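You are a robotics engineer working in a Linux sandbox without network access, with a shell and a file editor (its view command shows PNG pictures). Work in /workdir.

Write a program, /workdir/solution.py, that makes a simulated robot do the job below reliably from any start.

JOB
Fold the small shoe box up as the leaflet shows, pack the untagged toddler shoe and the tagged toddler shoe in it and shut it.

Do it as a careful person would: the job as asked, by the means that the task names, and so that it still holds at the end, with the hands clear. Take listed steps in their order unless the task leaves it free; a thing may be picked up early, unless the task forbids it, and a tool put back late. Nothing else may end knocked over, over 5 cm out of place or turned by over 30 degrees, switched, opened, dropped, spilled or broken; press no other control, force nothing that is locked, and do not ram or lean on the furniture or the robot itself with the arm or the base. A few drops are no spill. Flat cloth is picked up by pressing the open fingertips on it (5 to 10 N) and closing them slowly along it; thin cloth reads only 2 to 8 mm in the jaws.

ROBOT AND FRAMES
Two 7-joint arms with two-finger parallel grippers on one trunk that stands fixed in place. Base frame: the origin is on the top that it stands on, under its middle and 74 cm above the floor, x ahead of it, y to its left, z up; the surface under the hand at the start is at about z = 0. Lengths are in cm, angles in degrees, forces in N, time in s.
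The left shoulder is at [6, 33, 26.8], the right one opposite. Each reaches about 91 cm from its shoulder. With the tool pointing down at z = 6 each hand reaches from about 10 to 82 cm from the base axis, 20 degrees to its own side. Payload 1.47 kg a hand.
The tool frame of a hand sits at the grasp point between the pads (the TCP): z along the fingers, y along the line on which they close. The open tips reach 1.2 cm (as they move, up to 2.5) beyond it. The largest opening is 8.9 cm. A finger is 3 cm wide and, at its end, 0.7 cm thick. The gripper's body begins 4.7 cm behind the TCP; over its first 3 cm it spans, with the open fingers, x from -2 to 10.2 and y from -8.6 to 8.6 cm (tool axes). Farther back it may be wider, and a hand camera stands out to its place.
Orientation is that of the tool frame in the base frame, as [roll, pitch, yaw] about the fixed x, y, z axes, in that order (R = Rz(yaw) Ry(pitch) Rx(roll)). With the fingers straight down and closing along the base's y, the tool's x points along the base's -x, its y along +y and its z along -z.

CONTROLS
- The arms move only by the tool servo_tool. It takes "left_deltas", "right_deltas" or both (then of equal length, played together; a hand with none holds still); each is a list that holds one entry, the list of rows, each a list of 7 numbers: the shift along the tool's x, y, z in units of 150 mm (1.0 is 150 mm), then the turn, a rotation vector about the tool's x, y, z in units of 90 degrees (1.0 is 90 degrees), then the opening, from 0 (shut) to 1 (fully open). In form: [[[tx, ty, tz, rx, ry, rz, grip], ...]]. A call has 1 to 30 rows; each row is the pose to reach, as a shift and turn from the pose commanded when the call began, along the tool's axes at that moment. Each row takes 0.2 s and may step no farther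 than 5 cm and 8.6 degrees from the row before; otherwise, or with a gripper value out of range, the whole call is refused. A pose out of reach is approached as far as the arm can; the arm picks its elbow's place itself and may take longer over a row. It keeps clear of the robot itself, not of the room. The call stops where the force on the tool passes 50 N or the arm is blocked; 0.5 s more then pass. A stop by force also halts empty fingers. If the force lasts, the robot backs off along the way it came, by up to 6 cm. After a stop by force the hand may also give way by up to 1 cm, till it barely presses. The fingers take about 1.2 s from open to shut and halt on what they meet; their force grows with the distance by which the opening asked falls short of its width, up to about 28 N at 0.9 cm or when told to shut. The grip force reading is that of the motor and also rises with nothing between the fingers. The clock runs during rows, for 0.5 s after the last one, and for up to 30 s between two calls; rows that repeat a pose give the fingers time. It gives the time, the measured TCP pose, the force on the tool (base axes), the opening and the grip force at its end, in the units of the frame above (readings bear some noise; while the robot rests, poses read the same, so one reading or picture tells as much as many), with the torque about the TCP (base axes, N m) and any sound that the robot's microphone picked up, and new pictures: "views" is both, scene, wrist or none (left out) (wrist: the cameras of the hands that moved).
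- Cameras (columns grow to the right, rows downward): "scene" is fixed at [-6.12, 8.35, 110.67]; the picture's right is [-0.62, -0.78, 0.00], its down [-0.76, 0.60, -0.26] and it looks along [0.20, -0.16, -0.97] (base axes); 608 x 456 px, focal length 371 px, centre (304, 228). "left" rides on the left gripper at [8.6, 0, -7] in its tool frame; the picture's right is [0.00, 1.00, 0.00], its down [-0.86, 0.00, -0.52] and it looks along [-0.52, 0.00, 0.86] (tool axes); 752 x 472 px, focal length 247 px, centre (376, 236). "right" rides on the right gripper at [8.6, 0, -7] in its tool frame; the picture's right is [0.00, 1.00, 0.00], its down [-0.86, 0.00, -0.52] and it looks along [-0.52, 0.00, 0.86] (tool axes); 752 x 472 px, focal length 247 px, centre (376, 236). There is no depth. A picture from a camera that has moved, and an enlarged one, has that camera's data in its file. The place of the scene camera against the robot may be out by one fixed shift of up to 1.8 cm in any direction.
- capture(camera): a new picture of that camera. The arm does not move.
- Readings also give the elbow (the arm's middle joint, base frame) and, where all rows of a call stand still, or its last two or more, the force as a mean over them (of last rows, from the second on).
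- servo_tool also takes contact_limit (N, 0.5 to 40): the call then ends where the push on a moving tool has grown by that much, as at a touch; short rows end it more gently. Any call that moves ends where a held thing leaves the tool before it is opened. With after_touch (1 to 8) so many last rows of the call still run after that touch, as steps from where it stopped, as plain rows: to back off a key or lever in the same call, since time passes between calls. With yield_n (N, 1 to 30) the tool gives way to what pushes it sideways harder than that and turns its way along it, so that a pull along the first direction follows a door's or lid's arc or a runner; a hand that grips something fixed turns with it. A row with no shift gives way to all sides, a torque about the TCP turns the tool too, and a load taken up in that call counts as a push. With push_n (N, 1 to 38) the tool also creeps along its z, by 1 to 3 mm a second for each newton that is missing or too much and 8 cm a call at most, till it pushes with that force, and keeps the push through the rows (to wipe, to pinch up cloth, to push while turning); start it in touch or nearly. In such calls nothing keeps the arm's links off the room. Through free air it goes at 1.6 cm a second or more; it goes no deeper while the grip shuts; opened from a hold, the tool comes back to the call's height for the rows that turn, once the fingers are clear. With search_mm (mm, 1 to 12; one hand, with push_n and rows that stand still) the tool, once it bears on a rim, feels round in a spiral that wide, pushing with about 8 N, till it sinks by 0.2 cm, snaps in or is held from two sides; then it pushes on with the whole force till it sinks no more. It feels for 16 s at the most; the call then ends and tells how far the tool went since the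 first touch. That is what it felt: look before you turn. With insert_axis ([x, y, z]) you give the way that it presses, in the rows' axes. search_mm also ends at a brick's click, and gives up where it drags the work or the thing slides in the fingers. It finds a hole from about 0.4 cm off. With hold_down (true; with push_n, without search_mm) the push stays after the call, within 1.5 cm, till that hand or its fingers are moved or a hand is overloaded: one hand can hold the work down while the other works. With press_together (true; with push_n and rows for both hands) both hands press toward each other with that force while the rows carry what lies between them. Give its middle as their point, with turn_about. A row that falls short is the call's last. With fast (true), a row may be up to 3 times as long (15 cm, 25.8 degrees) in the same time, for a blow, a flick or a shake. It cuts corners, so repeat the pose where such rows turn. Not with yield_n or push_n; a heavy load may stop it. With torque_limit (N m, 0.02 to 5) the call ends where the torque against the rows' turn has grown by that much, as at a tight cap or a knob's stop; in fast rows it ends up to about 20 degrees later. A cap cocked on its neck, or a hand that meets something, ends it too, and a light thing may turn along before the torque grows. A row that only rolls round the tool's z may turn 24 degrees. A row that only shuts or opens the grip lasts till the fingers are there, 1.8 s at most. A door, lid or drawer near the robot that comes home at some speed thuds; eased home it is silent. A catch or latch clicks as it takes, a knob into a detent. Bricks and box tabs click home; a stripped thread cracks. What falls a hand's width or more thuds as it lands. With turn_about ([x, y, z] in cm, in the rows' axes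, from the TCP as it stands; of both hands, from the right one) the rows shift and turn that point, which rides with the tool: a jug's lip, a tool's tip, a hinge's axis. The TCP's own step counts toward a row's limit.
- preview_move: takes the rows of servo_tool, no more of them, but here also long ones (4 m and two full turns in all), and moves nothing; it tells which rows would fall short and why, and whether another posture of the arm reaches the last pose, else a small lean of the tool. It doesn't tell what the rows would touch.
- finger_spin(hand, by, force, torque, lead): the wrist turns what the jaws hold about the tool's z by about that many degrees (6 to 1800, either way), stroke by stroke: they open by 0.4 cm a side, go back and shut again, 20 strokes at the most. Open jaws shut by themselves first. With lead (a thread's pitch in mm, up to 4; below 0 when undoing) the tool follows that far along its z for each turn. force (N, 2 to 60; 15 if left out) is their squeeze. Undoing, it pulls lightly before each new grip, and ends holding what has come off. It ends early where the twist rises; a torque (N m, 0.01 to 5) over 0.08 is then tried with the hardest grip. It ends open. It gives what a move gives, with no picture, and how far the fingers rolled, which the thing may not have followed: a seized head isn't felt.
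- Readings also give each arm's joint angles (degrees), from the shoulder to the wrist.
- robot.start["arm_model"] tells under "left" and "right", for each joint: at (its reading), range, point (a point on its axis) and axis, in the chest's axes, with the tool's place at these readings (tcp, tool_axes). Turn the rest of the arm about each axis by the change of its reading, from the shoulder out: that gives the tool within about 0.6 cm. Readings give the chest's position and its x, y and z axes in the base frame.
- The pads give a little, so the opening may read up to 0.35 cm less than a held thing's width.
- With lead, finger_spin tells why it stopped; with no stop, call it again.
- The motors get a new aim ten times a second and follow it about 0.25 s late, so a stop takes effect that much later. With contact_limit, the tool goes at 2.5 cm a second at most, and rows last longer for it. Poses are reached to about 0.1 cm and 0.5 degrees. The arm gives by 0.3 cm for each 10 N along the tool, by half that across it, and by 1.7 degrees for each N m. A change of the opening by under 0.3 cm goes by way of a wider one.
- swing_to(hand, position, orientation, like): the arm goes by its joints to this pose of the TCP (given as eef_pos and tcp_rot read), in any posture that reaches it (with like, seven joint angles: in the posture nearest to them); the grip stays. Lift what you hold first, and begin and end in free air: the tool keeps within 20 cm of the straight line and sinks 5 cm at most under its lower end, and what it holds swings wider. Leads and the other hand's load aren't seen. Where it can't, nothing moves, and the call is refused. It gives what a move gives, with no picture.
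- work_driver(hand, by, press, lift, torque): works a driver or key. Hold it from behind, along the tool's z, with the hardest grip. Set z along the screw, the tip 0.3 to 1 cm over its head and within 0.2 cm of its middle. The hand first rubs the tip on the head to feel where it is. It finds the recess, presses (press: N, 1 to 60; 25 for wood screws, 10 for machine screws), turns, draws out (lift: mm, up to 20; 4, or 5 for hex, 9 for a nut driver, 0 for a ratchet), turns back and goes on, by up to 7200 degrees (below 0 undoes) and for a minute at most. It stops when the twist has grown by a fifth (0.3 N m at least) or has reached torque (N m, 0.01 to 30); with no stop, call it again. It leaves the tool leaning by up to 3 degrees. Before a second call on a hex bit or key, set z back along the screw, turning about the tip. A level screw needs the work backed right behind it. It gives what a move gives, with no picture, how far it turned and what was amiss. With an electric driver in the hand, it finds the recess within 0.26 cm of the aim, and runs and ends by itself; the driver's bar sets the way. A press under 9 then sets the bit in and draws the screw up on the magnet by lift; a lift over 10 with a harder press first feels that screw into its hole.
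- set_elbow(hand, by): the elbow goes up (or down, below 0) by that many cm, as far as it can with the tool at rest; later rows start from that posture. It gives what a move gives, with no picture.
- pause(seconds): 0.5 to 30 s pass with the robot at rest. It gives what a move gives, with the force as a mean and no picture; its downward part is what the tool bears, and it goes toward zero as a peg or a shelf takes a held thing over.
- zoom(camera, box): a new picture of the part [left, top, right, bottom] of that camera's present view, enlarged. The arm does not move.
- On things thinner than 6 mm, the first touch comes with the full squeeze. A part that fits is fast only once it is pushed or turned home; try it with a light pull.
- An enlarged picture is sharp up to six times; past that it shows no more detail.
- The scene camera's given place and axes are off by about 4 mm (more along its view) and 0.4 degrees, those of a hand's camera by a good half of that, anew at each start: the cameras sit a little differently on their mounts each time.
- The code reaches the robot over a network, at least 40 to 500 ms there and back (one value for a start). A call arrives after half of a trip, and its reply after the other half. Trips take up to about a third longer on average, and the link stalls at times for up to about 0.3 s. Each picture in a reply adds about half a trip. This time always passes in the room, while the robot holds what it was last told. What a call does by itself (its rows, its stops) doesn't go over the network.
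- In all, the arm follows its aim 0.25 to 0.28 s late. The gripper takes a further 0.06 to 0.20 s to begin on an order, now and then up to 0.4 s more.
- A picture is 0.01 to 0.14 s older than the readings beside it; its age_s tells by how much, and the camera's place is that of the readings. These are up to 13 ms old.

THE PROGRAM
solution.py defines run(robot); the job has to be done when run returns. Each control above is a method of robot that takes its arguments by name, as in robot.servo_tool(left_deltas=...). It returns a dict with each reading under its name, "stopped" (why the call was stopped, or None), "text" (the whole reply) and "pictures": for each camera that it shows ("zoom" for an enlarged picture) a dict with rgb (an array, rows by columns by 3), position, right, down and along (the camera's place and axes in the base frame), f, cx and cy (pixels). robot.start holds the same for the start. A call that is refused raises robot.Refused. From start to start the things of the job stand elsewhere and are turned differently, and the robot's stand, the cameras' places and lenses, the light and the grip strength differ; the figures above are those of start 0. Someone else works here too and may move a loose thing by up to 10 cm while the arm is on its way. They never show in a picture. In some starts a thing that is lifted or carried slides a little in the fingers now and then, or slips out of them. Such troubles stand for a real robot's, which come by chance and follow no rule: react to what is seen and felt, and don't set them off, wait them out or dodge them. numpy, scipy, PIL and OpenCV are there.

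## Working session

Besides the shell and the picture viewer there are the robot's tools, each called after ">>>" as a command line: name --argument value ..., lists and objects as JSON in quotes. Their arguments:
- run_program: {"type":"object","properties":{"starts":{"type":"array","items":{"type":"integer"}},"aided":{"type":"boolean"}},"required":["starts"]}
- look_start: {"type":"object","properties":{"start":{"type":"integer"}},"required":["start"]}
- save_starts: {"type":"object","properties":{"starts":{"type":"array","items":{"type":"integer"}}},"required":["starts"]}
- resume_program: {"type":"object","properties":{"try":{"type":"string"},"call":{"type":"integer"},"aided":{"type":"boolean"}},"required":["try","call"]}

Start 0 reads:
t: 0.0
left_eef_pos: [46.28, -0.88, 26.28]
left_tcp_rot: [-180.0, 0.0, -180.0]
left_wrist_force: [0.3, 0.1, 0.3]
left_wrist_torque: [0.02, -0.01, -0.03]
left_width: 8.88
left_gripper_force: 0.0
left_joint angles: [29.9, 9.9, 11.1, 99.3, -2.0, 71.0, -138.5]
left_elbow: [14.05, 27.05, 54.7]
right_eef_pos: [6.83, -73.03, 27.65]
right_tcp_rot: [180.0, 0.0, -180.0]
right_wrist_force: [-0.5, -0.3, 0.2]
right_wrist_torque: [0.0, 0.02, -0.03]
right_width: 8.87
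right_gripper_force: 0.1
right_joint angles: [-87.7, -14.8, -1.0, 124.3, -0.3, 70.5, 91.4]
right_elbow: [5.82, -30.49, 56.23]
chest position: [0.0, -0.01, 26.8]
chest axes: [[1.0, 0.0, 0.0], [0.0, 1.0, 0.0], [0.0, 0.0, 1.0]]
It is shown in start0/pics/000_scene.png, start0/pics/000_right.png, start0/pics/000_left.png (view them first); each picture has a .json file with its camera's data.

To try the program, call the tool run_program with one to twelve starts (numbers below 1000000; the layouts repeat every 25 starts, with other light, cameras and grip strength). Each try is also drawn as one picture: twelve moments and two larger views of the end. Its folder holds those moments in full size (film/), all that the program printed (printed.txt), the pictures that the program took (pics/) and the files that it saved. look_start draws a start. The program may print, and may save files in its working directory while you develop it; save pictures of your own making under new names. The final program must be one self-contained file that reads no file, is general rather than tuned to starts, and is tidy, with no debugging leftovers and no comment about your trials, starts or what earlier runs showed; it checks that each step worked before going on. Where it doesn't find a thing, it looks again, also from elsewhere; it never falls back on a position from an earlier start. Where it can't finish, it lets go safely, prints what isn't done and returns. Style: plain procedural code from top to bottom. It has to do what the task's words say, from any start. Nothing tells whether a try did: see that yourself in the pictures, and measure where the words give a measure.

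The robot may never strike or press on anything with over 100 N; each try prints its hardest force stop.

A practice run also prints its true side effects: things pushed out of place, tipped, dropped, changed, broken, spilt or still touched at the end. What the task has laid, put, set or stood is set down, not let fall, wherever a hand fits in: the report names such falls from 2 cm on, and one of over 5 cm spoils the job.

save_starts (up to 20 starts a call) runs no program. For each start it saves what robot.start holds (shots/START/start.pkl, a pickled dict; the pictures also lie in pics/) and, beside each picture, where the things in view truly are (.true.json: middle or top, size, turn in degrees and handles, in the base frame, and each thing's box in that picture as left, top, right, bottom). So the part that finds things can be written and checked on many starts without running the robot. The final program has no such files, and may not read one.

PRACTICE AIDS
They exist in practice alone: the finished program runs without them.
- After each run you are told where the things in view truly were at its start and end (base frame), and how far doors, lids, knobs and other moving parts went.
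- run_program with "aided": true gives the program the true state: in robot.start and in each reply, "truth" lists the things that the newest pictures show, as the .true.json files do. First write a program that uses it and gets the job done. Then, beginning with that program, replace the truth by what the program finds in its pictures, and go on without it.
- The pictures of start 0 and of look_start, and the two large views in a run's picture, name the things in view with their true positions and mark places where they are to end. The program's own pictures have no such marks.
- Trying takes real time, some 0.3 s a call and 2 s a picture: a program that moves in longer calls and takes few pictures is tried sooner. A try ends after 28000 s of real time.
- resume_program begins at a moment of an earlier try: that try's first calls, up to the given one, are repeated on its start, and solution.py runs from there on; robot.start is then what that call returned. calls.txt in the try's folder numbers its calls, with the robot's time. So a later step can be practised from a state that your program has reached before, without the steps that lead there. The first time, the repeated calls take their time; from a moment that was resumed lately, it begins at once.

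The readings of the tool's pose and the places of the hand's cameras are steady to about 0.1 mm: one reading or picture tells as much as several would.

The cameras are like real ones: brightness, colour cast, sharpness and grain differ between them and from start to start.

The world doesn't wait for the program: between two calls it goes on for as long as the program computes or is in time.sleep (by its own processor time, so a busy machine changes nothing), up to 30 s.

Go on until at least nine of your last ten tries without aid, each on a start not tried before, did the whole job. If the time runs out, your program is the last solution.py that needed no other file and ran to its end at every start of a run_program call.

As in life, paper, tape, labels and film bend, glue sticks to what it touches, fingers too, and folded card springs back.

```bash
cd /workdir; ls -laR . | head -50; cat start0/pics/*.json; nproc; free -g; python3 -V
```

```text
.:
total 16
drwxr-xr-x  4 agent agent 4096 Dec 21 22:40 .
drwxr-xr-x 22 root  root  4096 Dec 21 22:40 ..
drwxr-xr-x  2 agent agent 4096 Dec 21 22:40 pics
drwxr-xr-x  3 agent agent 4096 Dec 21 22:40 start0

./pics:
total 8
drwxr-xr-x 2 agent agent 4096 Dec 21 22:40 .
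drwxr-xr-x 4 agent agent 4096 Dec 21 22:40 ..

./start0:
total 12
drwxr-xr-x 3 agent agent 4096 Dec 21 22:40 .
drwxr-xr-x 4 agent agent 4096 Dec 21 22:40 ..
drwxr-xr-x 2 agent agent 4096 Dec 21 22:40 pics

./start0/pics:
total 1352
drwxr-xr-x 2 agent agent   4096 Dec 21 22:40 .
drwxr-xr-x 3 agent agent   4096 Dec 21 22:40 ..
-rw-r--r-- 1 agent agent    192 Jan  1  1970 000_left.json
-rw-r--r-- 1 agent agent 431865 Jan  1  1970 000_left.png
-rw-r--r-- 1 agent agent    190 Jan  1  1970 000_right.json
-rw-r--r-- 1 agent agent 505513 Jan  1  1970 000_right.png
-rw-r--r-- 1 agent agent    193 Jan  1  1970 000_scene.json
-rw-r--r-- 1 agent agent 419462 Jan  1  1970 000_scene.png
{"position": [37.76, -0.95, 33.31], "right": [0.0006, 1.0, 0.0012], "down": [0.8556, -0.0011, 0.5175], "along": [0.5175, 0.0007, -0.8556], "f": 246.6, "cx": 376.0, "cy": 236.0, "age_s": 0.025}{"position": [-1.58, -73.05, 34.58], "right": [0.0, 1.0, 0.0009], "down": [0.8559, -0.0005, 0.5171], "along": [0.5171, 0.0007, -0.8559], "f": 246.6, "cx": 376.0, "cy": 236.0, "age_s": 0.047}{"position": [-6.12, 8.35, 110.67], "right": [-0.6228, -0.7824, 0.0], "down": [-0.7564, 0.6021, -0.2556], "along": [0.2, -0.1592, -0.9668], "f": 371.4, "cx": 304.0, "cy": 228.0, "age_s": 0.055}2
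               total        used        free      shared  buff/cache   available
Mem:               3           0           3           0           0           3
Swap:              0           0           0
Python 3.13.15
```

View /workdir/start0/pics/000_scene.png

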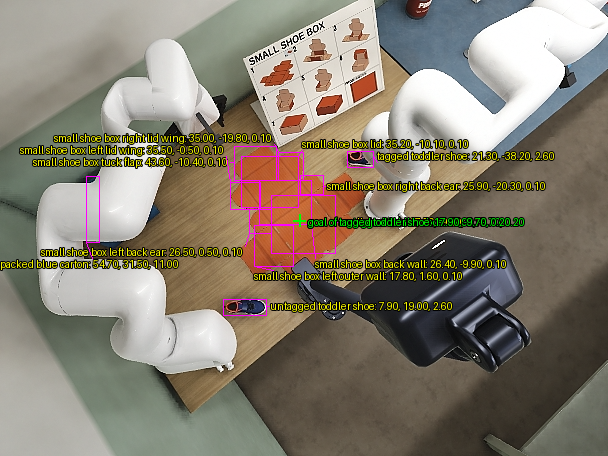

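View /workdir/start0/pics/000_left.png

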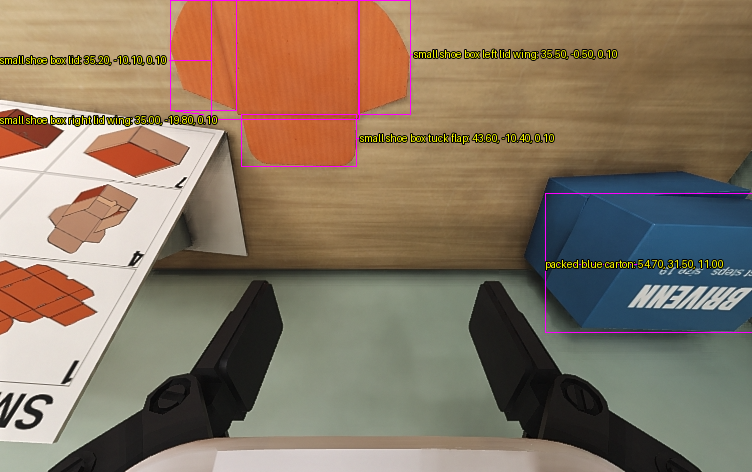

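View /workdir/start0/pics/000_right.png

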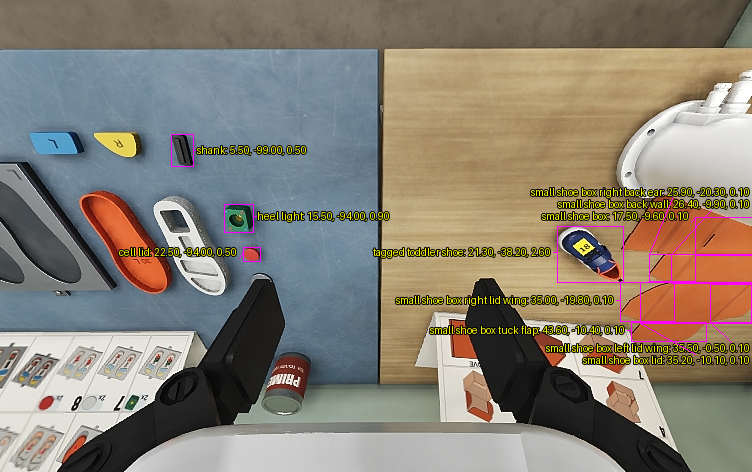

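>>> save_starts --starts '[0,1,2,3,4,5,6,7,8,9,10,11,12]'

```text
shots/0: start.pkl, pics/000_scene.true.json, pics/000_right.true.json, pics/000_left.true.json
shots/1: start.pkl, pics/000_scene.true.json, pics/000_right.true.json, pics/000_left.true.json
shots/2: start.pkl, pics/000_scene.true.json, pics/000_right.true.json, pics/000_left.true.json
shots/3: start.pkl, pics/000_scene.true.json, pics/000_right.true.json, pics/000_left.true.json
shots/4: start.pkl, pics/000_scene.true.json, pics/000_right.true.json, pics/000_left.true.json
shots/5: start.pkl, pics/000_scene.true.json, pics/000_right.true.json, pics/000_left.true.json
shots/6: start.pkl, pics/000_scene.true.json, pics/000_right.true.json, pics/000_left.true.json
shots/7: start.pkl, pics/000_scene.true.json, pics/000_right.true.json, pics/000_left.true.json
shots/8: start.pkl, pics/000_scene.true.json, pics/000_right.true.json, pics/000_left.true.json
shots/9: start.pkl, pics/000_scene.true.json, pics/000_right.true.json, pics/000_left.true.json
shots/10: start.pkl, pics/000_scene.true.json, pics/000_right.true.json, pics/000_left.true.json
shots/11: start.pkl, pics/000_scene.true.json, pics/000_right.true.json, pics/000_left.true.json
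shots/12: start.pkl, pics/000_scene.true.json, pics/000_right.true.json, pics/000_left.true.json
```

```bash
cd /workdir; cat > solution.py <<'EOF'
import numpy as np
def run(robot):
    print({k:v for k,v in robot.start.items() if k!='pictures'})
    print(dir(robot))
    r=robot.zoom(camera='scene',box=[235,0,395,150])
    print(r['text'])
    r=robot.zoom(camera='scene',box=[245,40,325,100])
    r=robot.zoom(camera='scene',box=[300,10,380,70])
    r=robot.zoom(camera='scene',box=[260,80,340,140])
    r=robot.zoom(camera='scene',box=[305,55,385,115])
    r=robot.zoom(camera='scene',box=[200,135,400,285])
EOF
```

```text
(no output)
```

>>> run_program --starts '[0]' --aided true

```text
start 0: the program ran to its end; ended at 1 s after 6 calls; force stops 0; side effects: none; picture: runs/002_start0/film.png
truly, at the start (base frame, cm): small shoe box middle [17.5, -9.6, 0.1], turned -92.0 degrees; untagged toddler shoe middle [7.9, 19.0, 2.6], turned 142.0 degrees; small shoe box inside top [17.9, -9.7, 0.2], turned -92.0 degrees; tagged toddler shoe middle [21.3, -38.2, 2.6], turned 142.0 degrees; small shoe box tuck flap middle [43.6, -10.4, 0.1], turned to -0.0 degrees (shut 90.0, open 0.0); small shoe box left lid wing middle [35.5, -0.5, 0.1], turned to 0.0 degrees (shut 90.0, open 0.0); small shoe box lid middle [35.2, -10.1, 0.1], turned to -0.0 degrees (shut 90.0, open 0.0); small shoe box left back ear middle [26.5, 0.5, 0.1], turned to 0.0 degrees (shut 90.0, open 0.0); small shoe box back wall middle [26.4, -9.9, 0.1], turned to -0.0 degrees (shut 90.0, open 0.0); small shoe box right lid wing middle [35.0, -19.8, 0.1], turned to 0.0 degrees (shut 90.0, open 0.0); heel light middle [15.5, -94.0, 0.9], turned -95.0 degrees; packed blue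 carton middle [54.7, 31.5, 11.0], turned -92.0 degrees; cell lid middle [22.5, -94.0, 0.5], turned -90.0 degrees; shank middle [5.5, -99.0, 0.5], turned -98.0 degrees; small shoe box right back ear middle [25.9, -20.3, 0.1], turned to 0.0 degrees (shut 90.0, open 0.0); small shoe box left outer wall middle [17.8, 1.6, 0.1], turned to -0.0 degrees (shut 90.0, open 0.0)
truly, at the end (base frame, cm): small shoe box middle [17.5, -9.6, 0.1], turned -92.0 degrees; untagged toddler shoe middle [7.9, 19.0, 2.6], turned 142.0 degrees; small shoe box inside top [17.9, -9.7, 0.2], turned -92.0 degrees; tagged toddler shoe middle [21.3, -38.2, 2.6], turned 142.0 degrees; small shoe box tuck flap middle [43.6, -10.4, 0.1], turned to -0.0 degrees (shut 90.0, open 0.0); small shoe box left lid wing middle [35.5, -0.5, 0.1], turned to 0.0 degrees (shut 90.0, open 0.0); small shoe box lid middle [35.2, -10.1, 0.1], turned to -0.0 degrees (shut 90.0, open 0.0); small shoe box left back ear middle [26.5, 0.5, 0.1], turned to 0.0 degrees (shut 90.0, open 0.0); small shoe box back wall middle [26.4, -9.9, 0.1], turned to -0.0 degrees (shut 90.0, open 0.0); small shoe box right lid wing middle [35.0, -19.8, 0.1], turned to 0.0 degrees (shut 90.0, open 0.0); heel light middle [15.5, -94.0, 0.9], turned -95.0 degrees; packed blue carton middle [54.7, 31.5, 11.0], turned -92.0 degrees; cell lid middle [22.5, -94.0, 0.5], turned -90.0 degrees; shank middle [5.5, -99.0, 0.5], turned -98.0 degrees; small shoe box right back ear middle [25.9, -20.3, 0.1], turned to 0.0 degrees (shut 90.0, open 0.0); small shoe box left outer wall middle [17.8, 1.6, 0.1], turned to -0.0 degrees (shut 90.0, open 0.0)
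truly, parts that move: small shoe box tuck flap turns from 90 (shut) to 0 (open) degrees: -0 at the start, -0 to -0 on the way, -0 at the end; small shoe box left lid wing turns from 90 (shut) to 0 (open) degrees: 0 at the start, 0 to 0 on the way, 0 at the end; small shoe box lid turns from 90 (shut) to 0 (open) degrees: -0 at the start, -0 to -0 on the way, -0 at the end; small shoe box left back ear turns from 90 (shut) to 0 (open) degrees: 0 at the start, 0 to 0 on the way, 0 at the end; small shoe box back wall turns from 90 (shut) to 0 (open) degrees: -0 at the start, -0 to -0 on the way, -0 at the end; small shoe box right lid wing turns from 90 (shut) to 0 (open) degrees: 0 at the start, 0 to 0 on the way, 0 at the end; small shoe box right back ear turns from 90 (shut) to 0 (open) degrees: 0 at the start, 0 to 0 on the way, 0 at the end; small shoe box left outer wall turns from 90 (shut) to 0 (open) degrees: -0 at the start, -0 to -0 on the way, -0 at the end
e': [2.6, 2.6, 1.0], 'yaw': -90.0, 'tilt': 0, 'foot_top_z': [0.0, 1.0]}, {'name': 'shank', 'centre': [5.5, -99.0, 0.5], 'size': [1.6, 4.0, 0.9], 'yaw': -98.0, 'tilt': 0, 'foot_top_z': [0.0, 0.9]}, {'name': 'small shoe box right back ear', 'centre': [25.9, -20.3, 0.1], 'handles': [[25.5, -22.2, 0.1]], 'moves': 'turns', 'axis': [-1.0, 0.03, 0.0], 'pivot': [26.2, -17.7, 0.1], 'now': 0.0, 'shut_open': [90.0, 0.0]}, {'name': 'small shoe box left outer wall', 'centre': [17.8, 1.6, 0.1], 'moves': 'turns', 'axis': [1.0, -0.03, 0.0], 'pivot': [17.7, -1.6, 0.1], 'now': -0.0, 'shut_open': [90.0, 0.0]}], 'arm_model': {'left': {'at': [29.89, 9.88, 11.12, 99.28, -2.01, 71.02, -138.5], 'range': [[-175.0, 175.0], [-116.0, 118.0], [-175.0, 175.0], [-3.0, 181.0], [-175.0, 175.0], [-95.0, 178.0], [-175.0, 175.0]], 'point':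 [[6.0, 33.0, 0.0], [6.0, 33.0, 0.0], [10.36, 30.49, 28.87], [14.26, 27.09, 27.98], [40.58, 4.16, 24.17], [40.58, 4.16, 24.17], [46.27, -0.88, 14.47]], 'axis': [[0.0, 0.0, -1.0], [0.4983, 0.867, 0.0], [-0.1488, 0.0855, -0.9852], [0.6537, 0.756, -0.0331], [-0.7082, 0.6266, 0.3252], [0.6627, 0.7489, 0.0], [0.0, 0.0, 1.0]], 'slides': [False, False, False, False, False, False, False], 'tcp': [46.27, -0.88, -0.51], 'tool_axes': [[-1.0, 0.0, 0.0], [0.0, 1.0, 0.0], [0.0, 0.0, -1.0]]}, 'right': {'at': [-87.65, -14.83, -1.04, 124.34, -0.28, 70.49, 91.44], 'range': [[-175.0, 175.0], [-116.0, 118.0], [-175.0, 175.0], [-3.0, 181.0], [-175.0, 175.0], [-95.0, 178.0], [-175.0, 175.0]], 'point': [[6.0, -33.0, 0.0], [6.0, -33.0, 0.0], [5.69, -25.51, 28.33], [5.81, -30.58, 29.67], [6.64, -65.44, 25.54], [6.64, -65.44, 25.54], [6.83, -73.04, 15.84]], 'axis': [[0.0, 0.0, 1.0], [0.9992, 0.041, 0.0], [-0.0105, 0.2557, 0.9667], [0.9997, 0.0234, 0.0046], [0.0237, -0.9423, -0.334], [0.9997, 0.0251, 0.0], [0.0, 0.0, -1.0]], 'slides': [False, False, False, False, False, False, False], 'tcp': [6.83, -73.04, 0.86], 'tool_axes': [[-1.0, -0.0001, 0.0], [-0.0001, 1.0, 0.0], [0.0, 0.0, -1.0]]}}}
['Refused', '__class__', '__delattr__', '__dict__', '__dir__', '__doc__', '__eq__', '__firstlineno__', '__format__', '__ge__', '__getattr__', '__getattribute__', '__getstate__', '__gt__', '__hash__', '__init__', '__init_subclass__', '__le__', '__lt__', '__module__', '__ne__', '__new__', '__reduce__', '__reduce_ex__', '__repr__', '__setattr__', '__sizeof__', '__static_attributes__', '__str__', '__subclasshook__', '__weakref__', '_answer', '_n', 'start']
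3.04 times; it has an f, cx and cy of its own
```

```bash
cd /workdir; ls -R runs/002_start0; cat runs/002_start0/printed.txt | head -c 9000; echo; cat runs/002_start0/calls.txt
```

```text
runs/002_start0:
calls.txt
film
film.png
pics
printed.txt
solution.py

runs/002_start0/film:
00_0s.png
01_0s.png
02_0s.png
03_0s.png
04_0s.png
05_0s.png
06_1s.png
07_1s.png
08_1s.png
09_1s.png
10_1s.png
11_1s.png

runs/002_start0/pics:
000_left.json
000_left.png
000_right.json
000_right.png
000_scene.json
000_scene.png
001_zoom.json
001_zoom.png
002_zoom.json
002_zoom.png
003_zoom.json
003_zoom.png
004_zoom.json
004_zoom.png
005_zoom.json
005_zoom.png
006_zoom.json
006_zoom.png
{'stopped': None, 'text': 't: 0.0\nleft_eef_pos: [46.28, -0.88, 26.28]\nleft_tcp_rot: [-180.0, 0.0, -180.0]\nleft_wrist_force: [0.3, 0.1, 0.3]\nleft_wrist_torque: [0.02, -0.01, -0.03]\nleft_width: 8.88\nleft_gripper_force: 0.0\nleft_joint angles: [29.9, 9.9, 11.1, 99.3, -2.0, 71.0, -138.5]\nleft_elbow: [14.05, 27.05, 54.7]\nright_eef_pos: [6.83, -73.03, 27.65]\nright_tcp_rot: [180.0, 0.0, -180.0]\nright_wrist_force: [-0.5, -0.3, 0.2]\nright_wrist_torque: [0.0, 0.02, -0.03]\nright_width: 8.87\nright_gripper_force: 0.1\nright_joint angles: [-87.7, -14.8, -1.0, 124.3, -0.3, 70.5, 91.4]\nright_elbow: [5.82, -30.49, 56.23]\nchest position: [0.0, -0.01, 26.8]\nchest axes: [[1.0, 0.0, 0.0], [0.0, 1.0, 0.0], [0.0, 0.0, 1.0]]', 't': 0.0, 'left_eef_pos': [46.28, -0.88, 26.28], 'left_tcp_rot': [-180.0, 0.0, -180.0], 'left_wrist_force': [0.3, 0.1, 0.3], 'left_wrist_torque': [0.02, -0.01, -0.03], 'left_width': 8.88, 'left_gripper_force': 0.0, 'left_joint angles': [29.9, 9.9, 11.1, 99.3, -2.0, 71.0, -138.5], 'left_elbow': [14.05, 27.05, 54.7], 'right_eef_pos': [6.83, -73.03, 27.65], 'right_tcp_rot': [180.0, 0.0, -180.0], 'right_wrist_force':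 [-0.5, -0.3, 0.2], 'right_wrist_torque': [0.0, 0.02, -0.03], 'right_width': 8.87, 'right_gripper_force': 0.1, 'right_joint angles': [-87.7, -14.8, -1.0, 124.3, -0.3, 70.5, 91.4], 'right_elbow': [5.82, -30.49, 56.23], 'chest position': [0.0, -0.01, 26.8], 'chest axes': [[1.0, 0.0, 0.0], [0.0, 1.0, 0.0], [0.0, 0.0, 1.0]], 'truth': [{'name': 'small shoe box', 'centre': [17.5, -9.6, 0.1], 'size': [16.1, 11.4, 0.2], 'yaw': -92.0, 'tilt': 0, 'foot_top_z': [0.0, 0.2]}, {'name': 'untagged toddler shoe', 'centre': [7.9, 19.0, 2.6], 'size': [4.6, 11.6, 5.1], 'yaw': 142.0, 'tilt': 0, 'foot_top_z': [0.0, 5.1]}, {'name': 'small shoe box inside', 'top': [17.9, -9.7, 0.2], 'size': [12.2, 8.8], 'yaw': -92.0}, {'name': 'tagged toddler shoe', 'centre': [21.3, -38.2, 2.6], 'size': [4.6, 11.6, 5.1], 'yaw': 142.0, 'tilt': 0, 'foot_top_z': [0.0, 5.1]}, {'name': 'small shoe box tuck flap', 'centre': [43.6, -10.4, 0.1], 'handles': [[45.7, -10.4, 0.1]], 'moves': 'turns', 'axis': [-0.03, -1.0, 0.0], 'pivot': [40.7, -10.3, 0.1], 'now': -0.0, 'shut_open': [90.0, 0.0]}, {'name': 'small shoe box left lid wing', 'centre': [35.5, -0.5, 0.1], 'handles': [[36.8, 1.9, 0.1]], 'moves': 'turns', 'axis': [1.0, -0.03, 0.0], 'pivot': [35.3, -2.9, 0.1], 'now': 0.0, 'shut_open': [90.0, 0.0]}, {'name': 'small shoe box lid', 'centre': [35.2, -10.1, 0.1], 'moves': 'turns', 'axis': [-0.03, -1.0, 0.0], 'pivot': [29.6, -10.0, 0.1], 'now': -0.0, 'shut_open': [90.0, 0.0]}, {'name': 'small shoe box left back ear', 'centre': [26.5, 0.5, 0.1], 'handles': [[26.2, 2.5, 0.1]], 'moves': 'turns', 'axis': [1.0, -0.03, 0.0], 'pivot': [26.6, -2.1, 0.1], 'now': 0.0, 'shut_open': [90.0, 0.0]}, {'name': 'small shoe box back wall', 'centre': [26.4, -9.9, 0.1], 'moves': 'turns', 'axis': [-0.03, -1.0, 0.0], 'pivot': [23.2, -9.8, 0.1], 'now':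 -0.0, 'shut_open': [90.0, 0.0]}, {'name': 'small shoe box right lid wing', 'centre': [35.0, -19.8, 0.1], 'handles': [[36.1, -22.2, 0.1]], 'moves': 'turns', 'axis': [-1.0, 0.03, 0.0], 'pivot': [34.9, -17.4, 0.1], 'now': 0.0, 'shut_open': [90.0, 0.0]}, {'name': 'heel light', 'centre': [15.5, -94.0, 0.9], 'size': [3.1, 3.7, 1.7], 'yaw': -95.0, 'tilt': 0, 'foot_top_z': [0.0, 1.7]}, {'name': 'packed blue carton', 'centre': [54.7, 31.5, 11.0], 'size': [17.8, 13.4, 7.3], 'yaw': -92.0, 'tilt': 0, 'foot_top_z': [7.3, 14.6]}, {'name': 'cell lid', 'centre': [22.5, -94.0, 0.5], 'size': [2.6, 2.6, 1.0], 'yaw': -90.0, 'tilt': 0, 'foot_top_z': [0.0, 1.0]}, {'name': 'shank', 'centre': [5.5, -99.0, 0.5], 'size': [1.6, 4.0, 0.9], 'yaw': -98.0, 'tilt': 0, 'foot_top_z': [0.0, 0.9]}, {'name': 'small shoe box right back ear', 'centre': [25.9, -20.3, 0.1], 'handles': [[25.5, -22.2, 0.1]], 'moves': 'turns', 'axis': [-1.0, 0.03, 0.0], 'pivot': [26.2, -17.7, 0.1], 'now': 0.0, 'shut_open': [90.0, 0.0]}, {'name': 'small shoe box left outer wall', 'centre': [17.8, 1.6, 0.1], 'moves': 'turns', 'axis': [1.0, -0.03, 0.0], 'pivot': [17.7, -1.6, 0.1], 'now': -0.0, 'shut_open': [90.0, 0.0]}], 'arm_model': {'left': {'at': [29.89, 9.88, 11.12, 99.28, -2.01, 71.02, -138.5], 'range': [[-175.0, 175.0], [-116.0, 118.0], [-175.0, 175.0], [-3.0, 181.0], [-175.0, 175.0], [-95.0, 178.0], [-175.0, 175.0]], 'point': [[6.0, 33.0, 0.0], [6.0, 33.0, 0.0], [10.36, 30.49, 28.87], [14.26, 27.09, 27.98], [40.58, 4.16, 24.17], [40.58, 4.16, 24.17], [46.27, -0.88, 14.47]], 'axis': [[0.0, 0.0, -1.0], [0.4983, 0.867, 0.0], [-0.1488, 0.0855, -0.9852], [0.6537, 0.756, -0.0331], [-0.7082, 0.6266, 0.3252], [0.6627, 0.7489, 0.0], [0.0, 0.0, 1.0]], 'slides': [False, False, False, False, False, False, False], 'tcp': [46.27, -0.88, -0.51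], 'tool_axes': [[-1.0, 0.0, 0.0], [0.0, 1.0, 0.0], [0.0, 0.0, -1.0]]}, 'right': {'at': [-87.65, -14.83, -1.04, 124.34, -0.28, 70.49, 91.44], 'range': [[-175.0, 175.0], [-116.0, 118.0], [-175.0, 175.0], [-3.0, 181.0], [-175.0, 175.0], [-95.0, 178.0], [-175.0, 175.0]], 'point': [[6.0, -33.0, 0.0], [6.0, -33.0, 0.0], [5.69, -25.51, 28.33], [5.81, -30.58, 29.67], [6.64, -65.44, 25.54], [6.64, -65.44, 25.54], [6.83, -73.04, 15.84]], 'axis': [[0.0, 0.0, 1.0], [0.9992, 0.041, 0.0], [-0.0105, 0.2557, 0.9667], [0.9997, 0.0234, 0.0046], [0.0237, -0.9423, -0.334], [0.9997, 0.0251, 0.0], [0.0, 0.0, -1.0]], 'slides': [False, False, False, False, False, False, False], 'tcp': [6.83, -73.04, 0.86], 'tool_axes': [[-1.0, -0.0001, 0.0], [-0.0001, 1.0, 0.0], [0.0, 0.0, -1.0]]}}}
['Refused', '__class__', '__delattr__', '__dict__', '__dir__', '__doc__', '__eq__', '__firstlineno__', '__format__', '__ge__', '__getattr__', '__getattribute__', '__getstate__', '__gt__', '__hash__', '__init__', '__init_subclass__', '__le__', '__lt__', '__module__', '__ne__', '__new__', '__reduce__', '__reduce_ex__', '__repr__', '__setattr__', '__sizeof__', '__static_attributes__', '__str__', '__subclasshook__', '__weakref__', '_answer', '_n', 'start']
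3.04 times; it has an f, cx and cy of its own

1 0.1 s zoom
2 0.2 s zoom
3 0.4 s zoom
4 0.6 s zoom
5 0.7 s zoom
6 0.9 s zoom
```

View /workdir/runs/002_start0/pics/001_zoom.png

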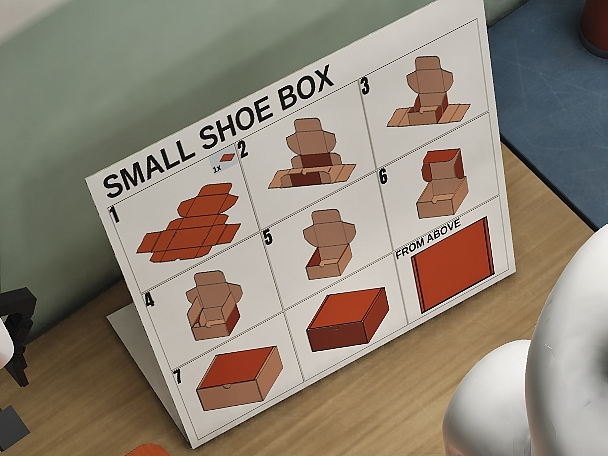

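View /workdir/runs/002_start0/pics/002_zoom.png

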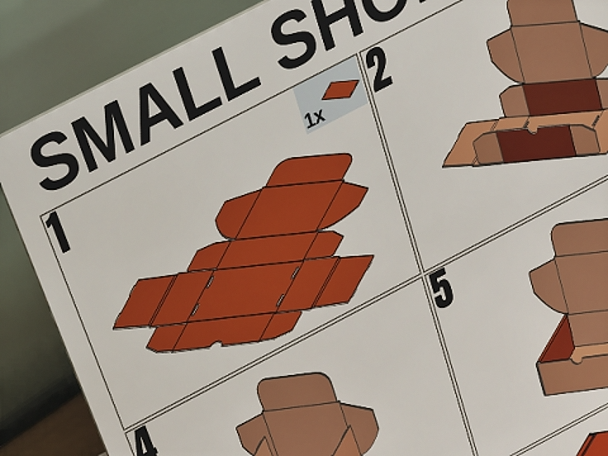

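View /workdir/runs/002_start0/pics/003_zoom.png

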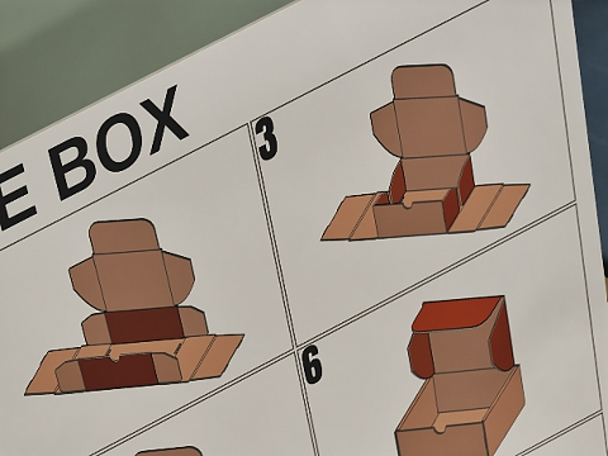

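View /workdir/runs/002_start0/pics/004_zoom.png

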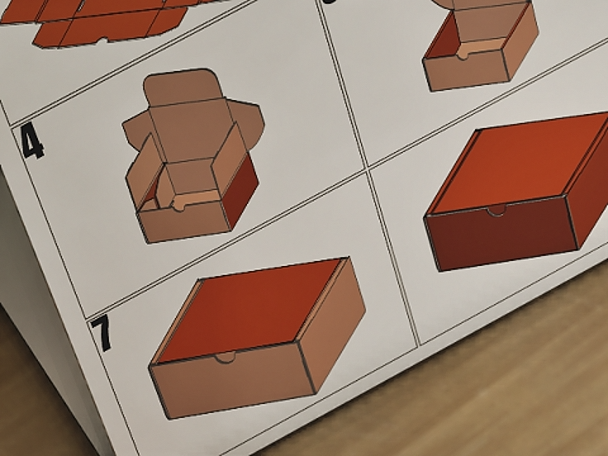

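View /workdir/runs/002_start0/pics/005_zoom.png

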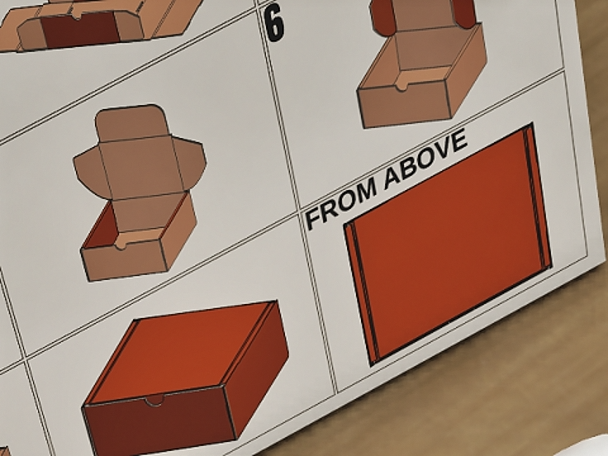

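View /workdir/runs/002_start0/pics/006_zoom.png

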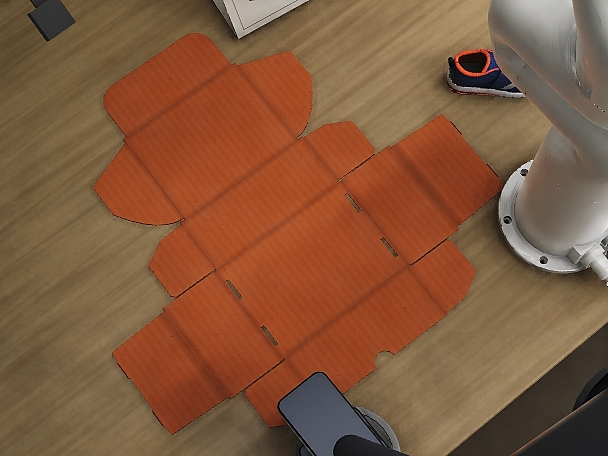

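View /workdir/runs/002_start0/film.png

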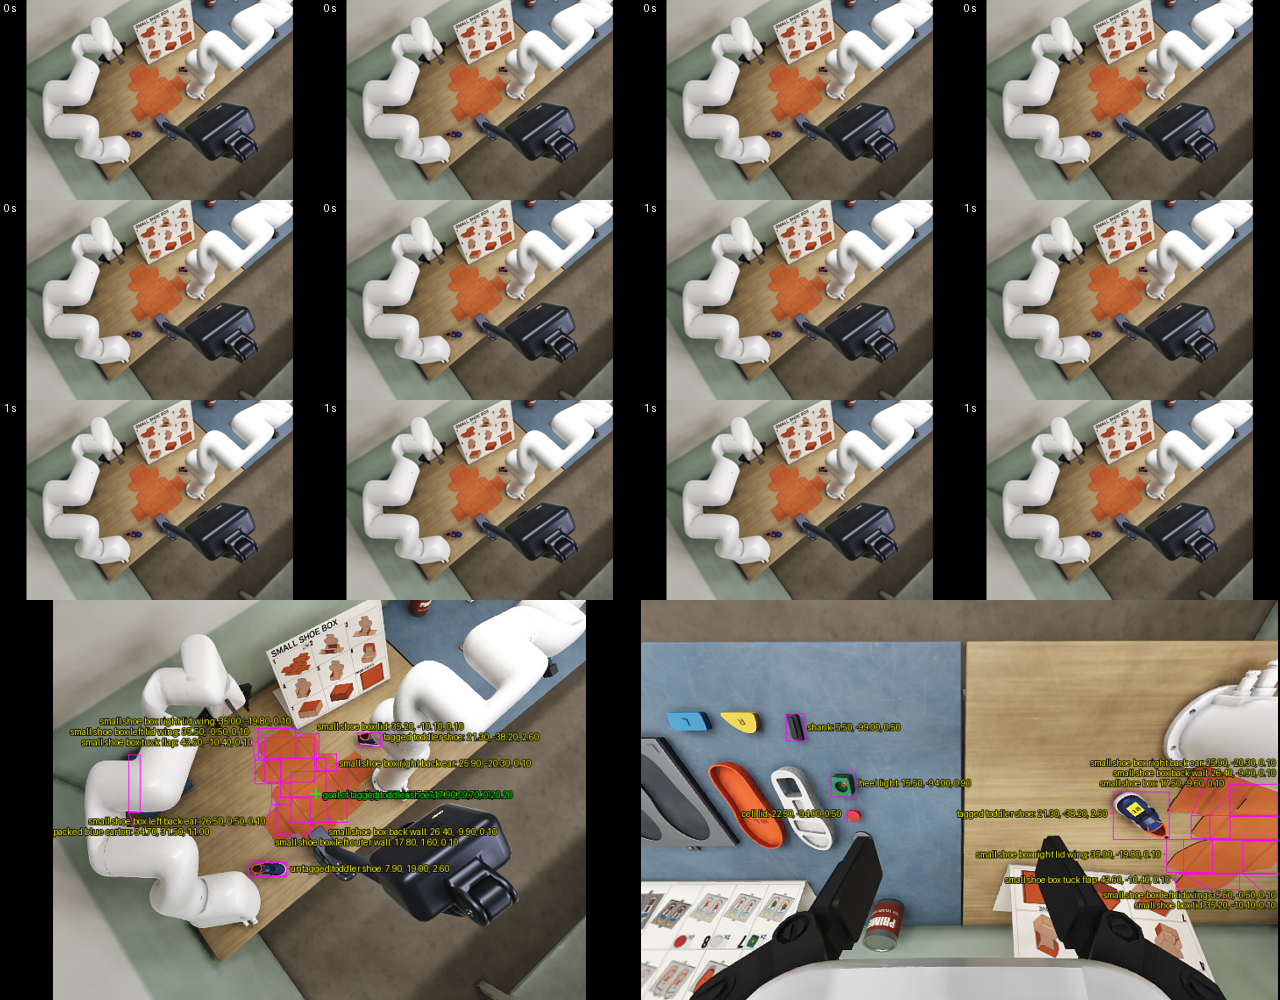

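```bash
cd /workdir; ls shots/0 shots/0/pics; python3 - <<'EOF'
import json,glob
for s in range(13):
    d={}
    for c in ['scene','left','right']:
        t=json.load(open(f'shots/{s}/pics/000_{c}.true.json'))
        if s==0 and c=='scene': print(json.dumps(t)[:3000])
        for o in (t if isinstance(t,list) else t.get('things',t)):
            d[o['name']]=o
    print('--',s)
    for k,o in d.items():
        if 'moves' in o: continue
        print('  ',k,o.get('centre',o.get('top')),o.get('size'),o.get('yaw'))
    print('   parts:',[k.replace('small shoe box ','') for k,o in d.items() if 'moves' in o])
EOF
```

```text
shots/0:
pics
start.pkl

shots/0/pics:
000_left.json
000_left.png
000_left.true.json
000_right.json
000_right.png
000_right.true.json
000_scene.json
000_scene.png
000_scene.true.json
{"time_s": 0.0, "things": [{"name": "small shoe box", "centre": [17.5, -9.6, 0.1], "size": [16.1, 11.4, 0.2], "yaw": -92.0, "tilt": 0, "foot_top_z": [0.0, 0.2], "box": [271, 195, 335, 253]}, {"name": "untagged toddler shoe", "centre": [7.9, 19.0, 2.6], "size": [4.6, 11.6, 5.1], "yaw": 142.0, "tilt": 0, "foot_top_z": [0.0, 5.1], "box": [223, 299, 266, 315]}, {"name": "small shoe box inside", "top": [17.9, -9.7, 0.2], "size": [12.2, 8.8], "yaw": -92.0}, {"name": "tagged toddler shoe", "centre": [21.3, -38.2, 2.6], "size": [4.6, 11.6, 5.1], "yaw": 142.0, "tilt": 0, "foot_top_z": [0.0, 5.1], "box": [347, 151, 373, 167]}, {"name": "small shoe box tuck flap", "centre": [43.6, -10.4, 0.1], "handles": [[45.7, -10.4, 0.1]], "moves": "turns", "axis": [-0.03, -1.0, 0.0], "pivot": [40.7, -10.3, 0.1], "now": -0.0, "shut_open": [90.0, 0.0], "box": [234, 146, 276, 180]}, {"name": "small shoe box left lid wing", "centre": [35.5, -0.5, 0.1], "handles": [[36.8, 1.9, 0.1]], "moves": "turns",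 "axis": [1.0, -0.03, 0.0], "pivot": [35.3, -2.9, 0.1], "now": 0.0, "shut_open": [90.0, 0.0], "box": [230, 182, 260, 209]}, {"name": "small shoe box lid", "centre": [35.2, -10.1, 0.1], "moves": "turns", "axis": [-0.03, -1.0, 0.0], "pivot": [29.6, -10.0, 0.1], "now": -0.0, "shut_open": [90.0, 0.0], "box": [241, 156, 298, 207]}, {"name": "small shoe box left back ear", "centre": [26.5, 0.5, 0.1], "handles": [[26.2, 2.5, 0.1]], "moves": "turns", "axis": [1.0, -0.03, 0.0], "pivot": [26.6, -2.1, 0.1], "now": 0.0, "shut_open": [90.0, 0.0], "box": [249, 209, 271, 233]}, {"name": "small shoe box back wall", "centre": [26.4, -9.9, 0.1], "moves": "turns", "axis": [-0.03, -1.0, 0.0], "pivot": [23.2, -9.8, 0.1], "now": -0.0, "shut_open": [90.0, 0.0], "box": [259, 180, 311, 224]}, {"name": "small shoe box right lid wing", "centre": [35.0, -19.8, 0.1], "handles": [[36.1, -22.2, 0.1]], "moves": "turns", "axis": [-1.0, 0.03, 0.0], "pivot": [34.9, -17.4, 0.1], "now": 0.0, "shut_open": [90.0, 0.0], "box": [278, 152, 303, 180]}, {"name": "heel light", "centre": [15.5, -94.0, 0.9], "size": [3.1, 3.7, 1.7], "yaw": -95.0, "tilt": 0, "foot_top_z": [0.0, 1.7]}, {"name": "packed blue carton", "centre": [54.7, 31.5, 11.0], "size": [17.8, 13.4, 7.3], "yaw": -92.0, "tilt": 0, "foot_top_z": [7.3, 14.6], "box": [86, 176, 99, 242]}, {"name": "cell lid", "centre": [22.5, -94.0, 0.5], "size": [2.6, 2.6, 1.0], "yaw": -90.0, "tilt": 0, "foot_top_z": [0.0, 1.0]}, {"name": "shank", "centre": [5.5, -99.0, 0.5], "size": [1.6, 4.0, 0.9], "yaw": -98.0, "tilt": 0, "foot_top_z": [0.0, 0.9]}, {"name": "small shoe box right back ear", "centre": [25.9, -20.3, 0.1], "handles": [[25.5, -22.2, 0.1]], "moves": "turns", "axis": [-1.0, 0.03, 0.0], "pivot": [26.2, -17.7, 0.1], "now": 0.0, "shut_open": [90.0, 0.0], "box": [300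, 175, 323, 194]}, {"name": "small shoe box left outer wall", "centre": [17.8, 1.6, 0.1], "moves": "turns", "axis": [1.0, -0.03, 0.0], "pivot": [17.7, -1.6, 0.1], "now": -0.0, "shut_open": [90.0, 0.0], "box": 
-- 0
   small shoe box [17.5, -9.6, 0.1] [16.1, 11.4, 0.2] -92.0
   untagged toddler shoe [7.9, 19.0, 2.6] [4.6, 11.6, 5.1] 142.0
   small shoe box inside [17.9, -9.7, 0.2] [12.2, 8.8] -92.0
   tagged toddler shoe [21.3, -38.2, 2.6] [4.6, 11.6, 5.1] 142.0
   heel light [15.5, -94.0, 0.9] [3.1, 3.7, 1.7] -95.0
   packed blue carton [54.7, 31.5, 11.0] [17.8, 13.4, 7.3] -92.0
   cell lid [22.5, -94.0, 0.5] [2.6, 2.6, 1.0] -90.0
   shank [5.5, -99.0, 0.5] [1.6, 4.0, 0.9] -98.0
   parts: ['tuck flap', 'left lid wing', 'lid', 'left back ear', 'back wall', 'right lid wing', 'right back ear', 'left outer wall']
-- 1
   small shoe box [24.3, 4.8, 0.1] [16.1, 11.4, 0.2] 169.0
   untagged toddler shoe [24.7, 33.3, 2.6] [4.6, 11.6, 5.1] 138.0
   small shoe box inside [24.3, 4.4, 0.2] [12.2, 8.8] 169.0
   tagged toddler shoe [25.0, -42.8, 2.6] [4.6, 11.6, 5.1] -26.0
   box leaflet [48.7, -28.1, 13.3] [42.0, 19.3, 26.5] -102.0
   packed blue carton [54.7, 41.5, 11.0] [17.8, 13.4, 7.3] -92.0
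   parts: ['left lid wing', 'left back ear', 'left inner wall', 'left wall top', 'left outer wall', 'lid', 'back wall', 'left front ear', 'tuck flap', 'front wall']
-- 2
   small shoe box [11.8, 17.9, 0.1] [16.1, 11.4, 0.2] -84.0
   untagged toddler shoe [17.0, 42.8, 2.6] [4.6, 11.6, 5.1] -82.0
   small shoe box inside [12.2, 17.9, 0.2] [12.2, 8.8] -84.0
   tagged toddler shoe [25.3, -12.8, 2.6] [4.6, 11.6, 5.1] 45.0
   box leaflet [51.0, -10.7, 13.3] [42.0, 19.3, 26.5] -90.0
   parts: ['right lid wing', 'tuck flap', 'lid', 'right back ear', 'back wall', 'left lid wing', 'right inner wall', 'left inner wall', 'right wall top', 'right outer wall', 'left wall top']
-- 3
   small shoe box [1.4, 16.4, 0.1] [16.1, 11.4, 0.2] -82.0
   untagged toddler shoe [28.9, 31.4, 2.6] [4.6, 11.6, 5.1] 81.0
   small shoe box inside [1.8, 16.5, 0.2] [12.2, 8.8] -82.0
   tagged toddler shoe [18.9, -9.1, 2.6] [4.6, 11.6, 5.1] 171.0
   packed blue carton [49.5, 57.0, 3.7] [17.8, 13.4, 7.3] -87.0
   box leaflet [44.4, -17.2, 13.3] [42.0, 19.3, 26.5] -95.0
   parts: ['tuck flap', 'right lid wing', 'lid', 'right back ear', 'left lid wing']
-- 4
   small shoe box [17.0, 13.8, 0.1] [16.1, 11.4, 0.2] -93.0
   untagged toddler shoe [25.7, 32.3, 2.7] [4.6, 11.6, 5.1] 121.0
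   small shoe box inside [17.4, 13.8, 0.2] [12.2, 8.8] -93.0
   tagged toddler shoe [19.0, -21.1, 2.6] [4.6, 11.6, 5.1] 3.0
   packed blue carton [54.5, 52.0, 3.7] [17.8, 13.4, 7.3] -87.0
   box leaflet [47.1, -22.3, 13.3] [42.0, 19.3, 26.5] -82.0
   parts: ['tuck flap', 'right lid wing', 'lid', 'right back ear', 'left lid wing', 'back wall', 'left inner wall', 'left back ear', 'left wall top']
-- 5
   small shoe box [2.5, 16.7, 0.1] [16.1, 11.4, 0.2] -93.0
   untagged toddler shoe [15.8, 46.5, 2.6] [4.6, 11.6, 5.1] -124.0
   small shoe box inside [2.9, 16.7, 0.2] [12.2, 8.8] -93.0
   tagged toddler shoe [21.3, -10.4, 2.6] [4.6, 11.6, 5.1] -58.0
   box leaflet [46.5, -10.1, 13.3] [42.0, 19.3, 26.5] -89.0
   parts: ['tuck flap', 'right lid wing', 'lid', 'left lid wing', 'right back ear', 'back wall', 'left inner wall']
-- 6
   small shoe box [4.7, 18.1, 0.1] [16.1, 11.4, 0.2] -88.0
   untagged toddler shoe [9.7, 52.7, 2.6] [4.6, 11.6, 5.1] 152.0
   small shoe box inside [5.1, 18.1, 0.2] [12.2, 8.8] -88.0
   tagged toddler shoe [16.3, -16.3, 2.6] [4.6, 11.6, 5.1] 32.0
   box leaflet [43.6, -16.5, 13.3] [42.0, 19.3, 26.5] -94.0
   parts: ['tuck flap', 'right lid wing', 'left inner wall', 'lid', 'left wall top', 'right back ear', 'left lid wing', 'back wall', 'left outer wall', 'left back ear', 'left front ear']
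-- 7
   small shoe box [18.7, 16.9, 0.1] [16.1, 11.4, 0.2] -67.0
   untagged toddler shoe [20.6, 39.8, 2.6] [4.6, 11.6, 5.1] 66.0
   small shoe box inside [19.0, 17.0, 0.2] [12.2, 8.8] -67.0
   tagged toddler shoe [18.9, -24.9, 2.6] [4.6, 11.6, 5.1] -107.0
   box leaflet [52.4, -23.9, 13.3] [42.0, 19.3, 26.5] -88.0
   parts: ['right lid wing', 'right back ear', 'right inner wall', 'right wall top', 'lid', 'right outer wall', 'tuck flap', 'back wall', 'right front ear', 'left lid wing', 'left back ear']
-- 8
   small shoe box [11.3, -14.2, 0.1] [16.1, 11.4, 0.2] -88.0
   untagged toddler shoe [18.3, 14.1, 2.6] [4.6, 11.6, 5.1] -162.0
   tagged toddler shoe [21.2, -37.6, 2.6] [4.6, 11.6, 5.1] -67.0
   heel light [15.5, -94.0, 0.9] [3.1, 3.7, 1.7] -95.0
   cell lid [22.5, -94.0, 0.5] [2.6, 2.6, 1.0] -90.0
   shank [5.5, -99.0, 0.5] [1.6, 4.0, 0.9] -98.0
   box leaflet [48.3, -44.4, 13.3] [42.0, 19.3, 26.5] -86.0
   cell rest [29.0, -94.0, 0.8] [4.0, 4.0, 1.6] -90.0
   packed blue carton [54.7, 31.5, 11.0] [17.8, 13.4, 7.3] -92.0
   parts: ['tuck flap', 'left lid wing', 'lid', 'right lid wing', 'back wall', 'right back ear', 'left outer wall']
-- 9
   small shoe box [12.6, 12.9, 0.1] [16.1, 11.4, 0.2] -89.0
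   untagged toddler shoe [26.2, 28.0, 2.6] [4.6, 11.6, 5.1] 92.0
   small shoe box inside [13.0, 12.9, 0.2] [12.2, 8.8] -89.0
   tagged toddler shoe [28.1, -21.2, 2.6] [4.6, 11.6, 5.1] -153.0
   packed blue carton [54.5, 52.0, 3.7] [17.8, 13.4, 7.3] -87.0
   box leaflet [48.2, -26.3, 13.3] [42.0, 19.3, 26.5] -99.0
   parts: ['tuck flap', 'right lid wing', 'lid', 'right back ear', 'back wall', 'left lid wing', 'right wall top', 'right outer wall', 'right inner wall']
-- 10
   small shoe box [17.3, 7.3, 0.1] [16.1, 11.4, 0.2] -100.0
   untagged toddler shoe [35.4, 30.7, 2.6] [4.6, 11.6, 5.1] 63.0
   small shoe box inside [17.7, 7.3, 0.2] [12.2, 8.8] -100.0
   tagged toddler shoe [19.4, -31.1, 2.6] [4.6, 11.6, 5.1] 52.0
   box leaflet [48.7, -33.7, 13.3] [42.0, 19.3, 26.5] -96.0
   packed blue carton [54.5, 42.0, 3.7] [17.8, 13.4, 7.3] -87.0
   parts: ['tuck flap', 'right lid wing', 'lid', 'right back ear', 'left lid wing', 'back wall', 'left back ear', 'left inner wall', 'right outer wall']
-- 11
   small shoe box [12.5, 13.7, 0.1] [16.1, 11.4, 0.2] -78.0
   untagged toddler shoe [17.1, 48.4, 2.6] [4.6, 11.6, 5.1] 135.0
   small shoe box inside [12.9, 13.8, 0.2] [12.2, 8.8] -78.0
   tagged toddler shoe [20.4, -16.4, 2.6] [4.6, 11.6, 5.1] -92.0
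   box leaflet [46.9, -15.8, 13.3] [42.0, 19.3, 26.5] -85.0
   parts: ['tuck flap', 'right lid wing', 'lid', 'right back ear', 'left lid wing', 'back wall', 'right outer wall', 'left back ear', 'right inner wall', 'left inner wall']
-- 12
   small shoe box [17.4, -12.6, 0.1] [16.1, 11.4, 0.2] -71.0
   untagged toddler shoe [17.5, 17.1, 2.6] [4.6, 11.6, 5.1] -76.0
   small shoe box inside [17.8, -12.5, 0.2] [12.2, 8.8] -71.0
   tagged toddler shoe [21.6, -37.0, 2.6] [4.6, 11.6, 5.1] 128.0
   heel light [15.5, -94.0, 0.9] [3.1, 3.7, 1.7] -95.0
   parts: ['tuck flap', 'lid', 'right lid wing', 'left lid wing', 'back wall', 'right back ear', 'left back ear', 'right outer wall', 'right wall top', 'left outer wall', 'right inner wall']
```

```bash
cd /workdir; python3 - <<'EOF'
from PIL import Image
import pickle
ims=[]
for s in range(12):
    d=pickle.load(open(f'shots/{s}/start.pkl','rb'))
    ims.append(Image.fromarray(d['pictures']['scene']['rgb']))
    print(s,d['left_eef_pos'],d['left_tcp_rot'],d['right_eef_pos'],d['right_tcp_rot'],d['pictures']['scene']['position'],d['pictures']['scene']['f'],d['pictures']['left']['f'])
W,H=ims[0].size
M=Image.new('RGB',(W*3,H*4))
for i,im in enumerate(ims): M.paste(im,((i%3)*W,(i//3)*H))
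M.save('m.png')
EOF
```

```text
0 [46.28, -0.88, 26.28] [-180.0, 0.0, -180.0] [6.83, -73.03, 27.65] [180.0, 0.0, -180.0] [ -6.12   8.35 110.67] 371.4 246.6
1 [34.06, 19.32, 34.2] [-180.0, 0.0, 180.0] [43.45, -15.94, 25.34] [180.0, 0.0, 180.0] [-12.81  -7.7  104.14] 511.5 246.6
2 [6.63, 62.36, 31.29] [180.0, 0.0, 180.0] [46.2, 2.65, 24.83] [-180.0, 0.0, -180.0] [-9.91  1.72 76.44] 231.1 246.6
3 [38.27, 50.1, 30.9] [180.0, 0.0, 180.0] [46.1, 3.97, 24.7] [-180.0, 0.0, 180.0] [-42.5  -57.89 113.02] 626.4 246.6
4 [40.57, 52.73, 29.27] [180.0, 0.0, 180.0] [46.2, 2.77, 33.71] [-180.0, 0.0, -180.0] [-18.01   6.56 104.48] 626.4 246.6
5 [6.63, 62.37, 34.12] [180.0, 0.0, -180.0] [39.0, 3.71, 30.31] [180.0, 0.1, 180.0] [-112.25 -229.3    76.3 ] 626.4 246.6
6 [6.61, 62.36, 23.27] [-180.0, 0.0, -180.0] [38.74, 5.69, 28.86] [180.0, 0.0, 180.0] [-84.65 -60.64 139.3 ] 626.4 246.6
7 [15.27, 60.87, 34.06] [-180.0, 0.0, -180.0] [46.15, 3.48, 24.73] [180.0, 0.0, -180.0] [ -72.01 -186.15   70.89] 626.4 246.6
8 [45.59, -7.97, 25.5] [-180.0, 0.0, -180.0] [6.83, -73.02, 29.68] [-180.0, 0.0, -180.0] [ -81.01 -213.1    71.23] 626.4 246.6
9 [39.11, 53.56, 34.09] [-180.0, 0.0, -180.0] [46.27, -0.83, 24.69] [-180.0, 0.0, 180.0] [-48.56 -98.77  61.57] 626.4 246.6
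10 [38.72, 25.37, 34.21] [-180.0, 0.0, -180.0] [45.89, -6.01, 23.7] [-180.0, 0.0, -180.0] [-3.64 40.43 91.05] 486.3 246.6
11 [6.61, 62.36, 29.08] [180.0, 0.0, 180.0] [45.39, 8.91, 26.22] [180.0, 0.0, 180.0] [-114.58 -214.04  114.19] 626.4 246.6
```

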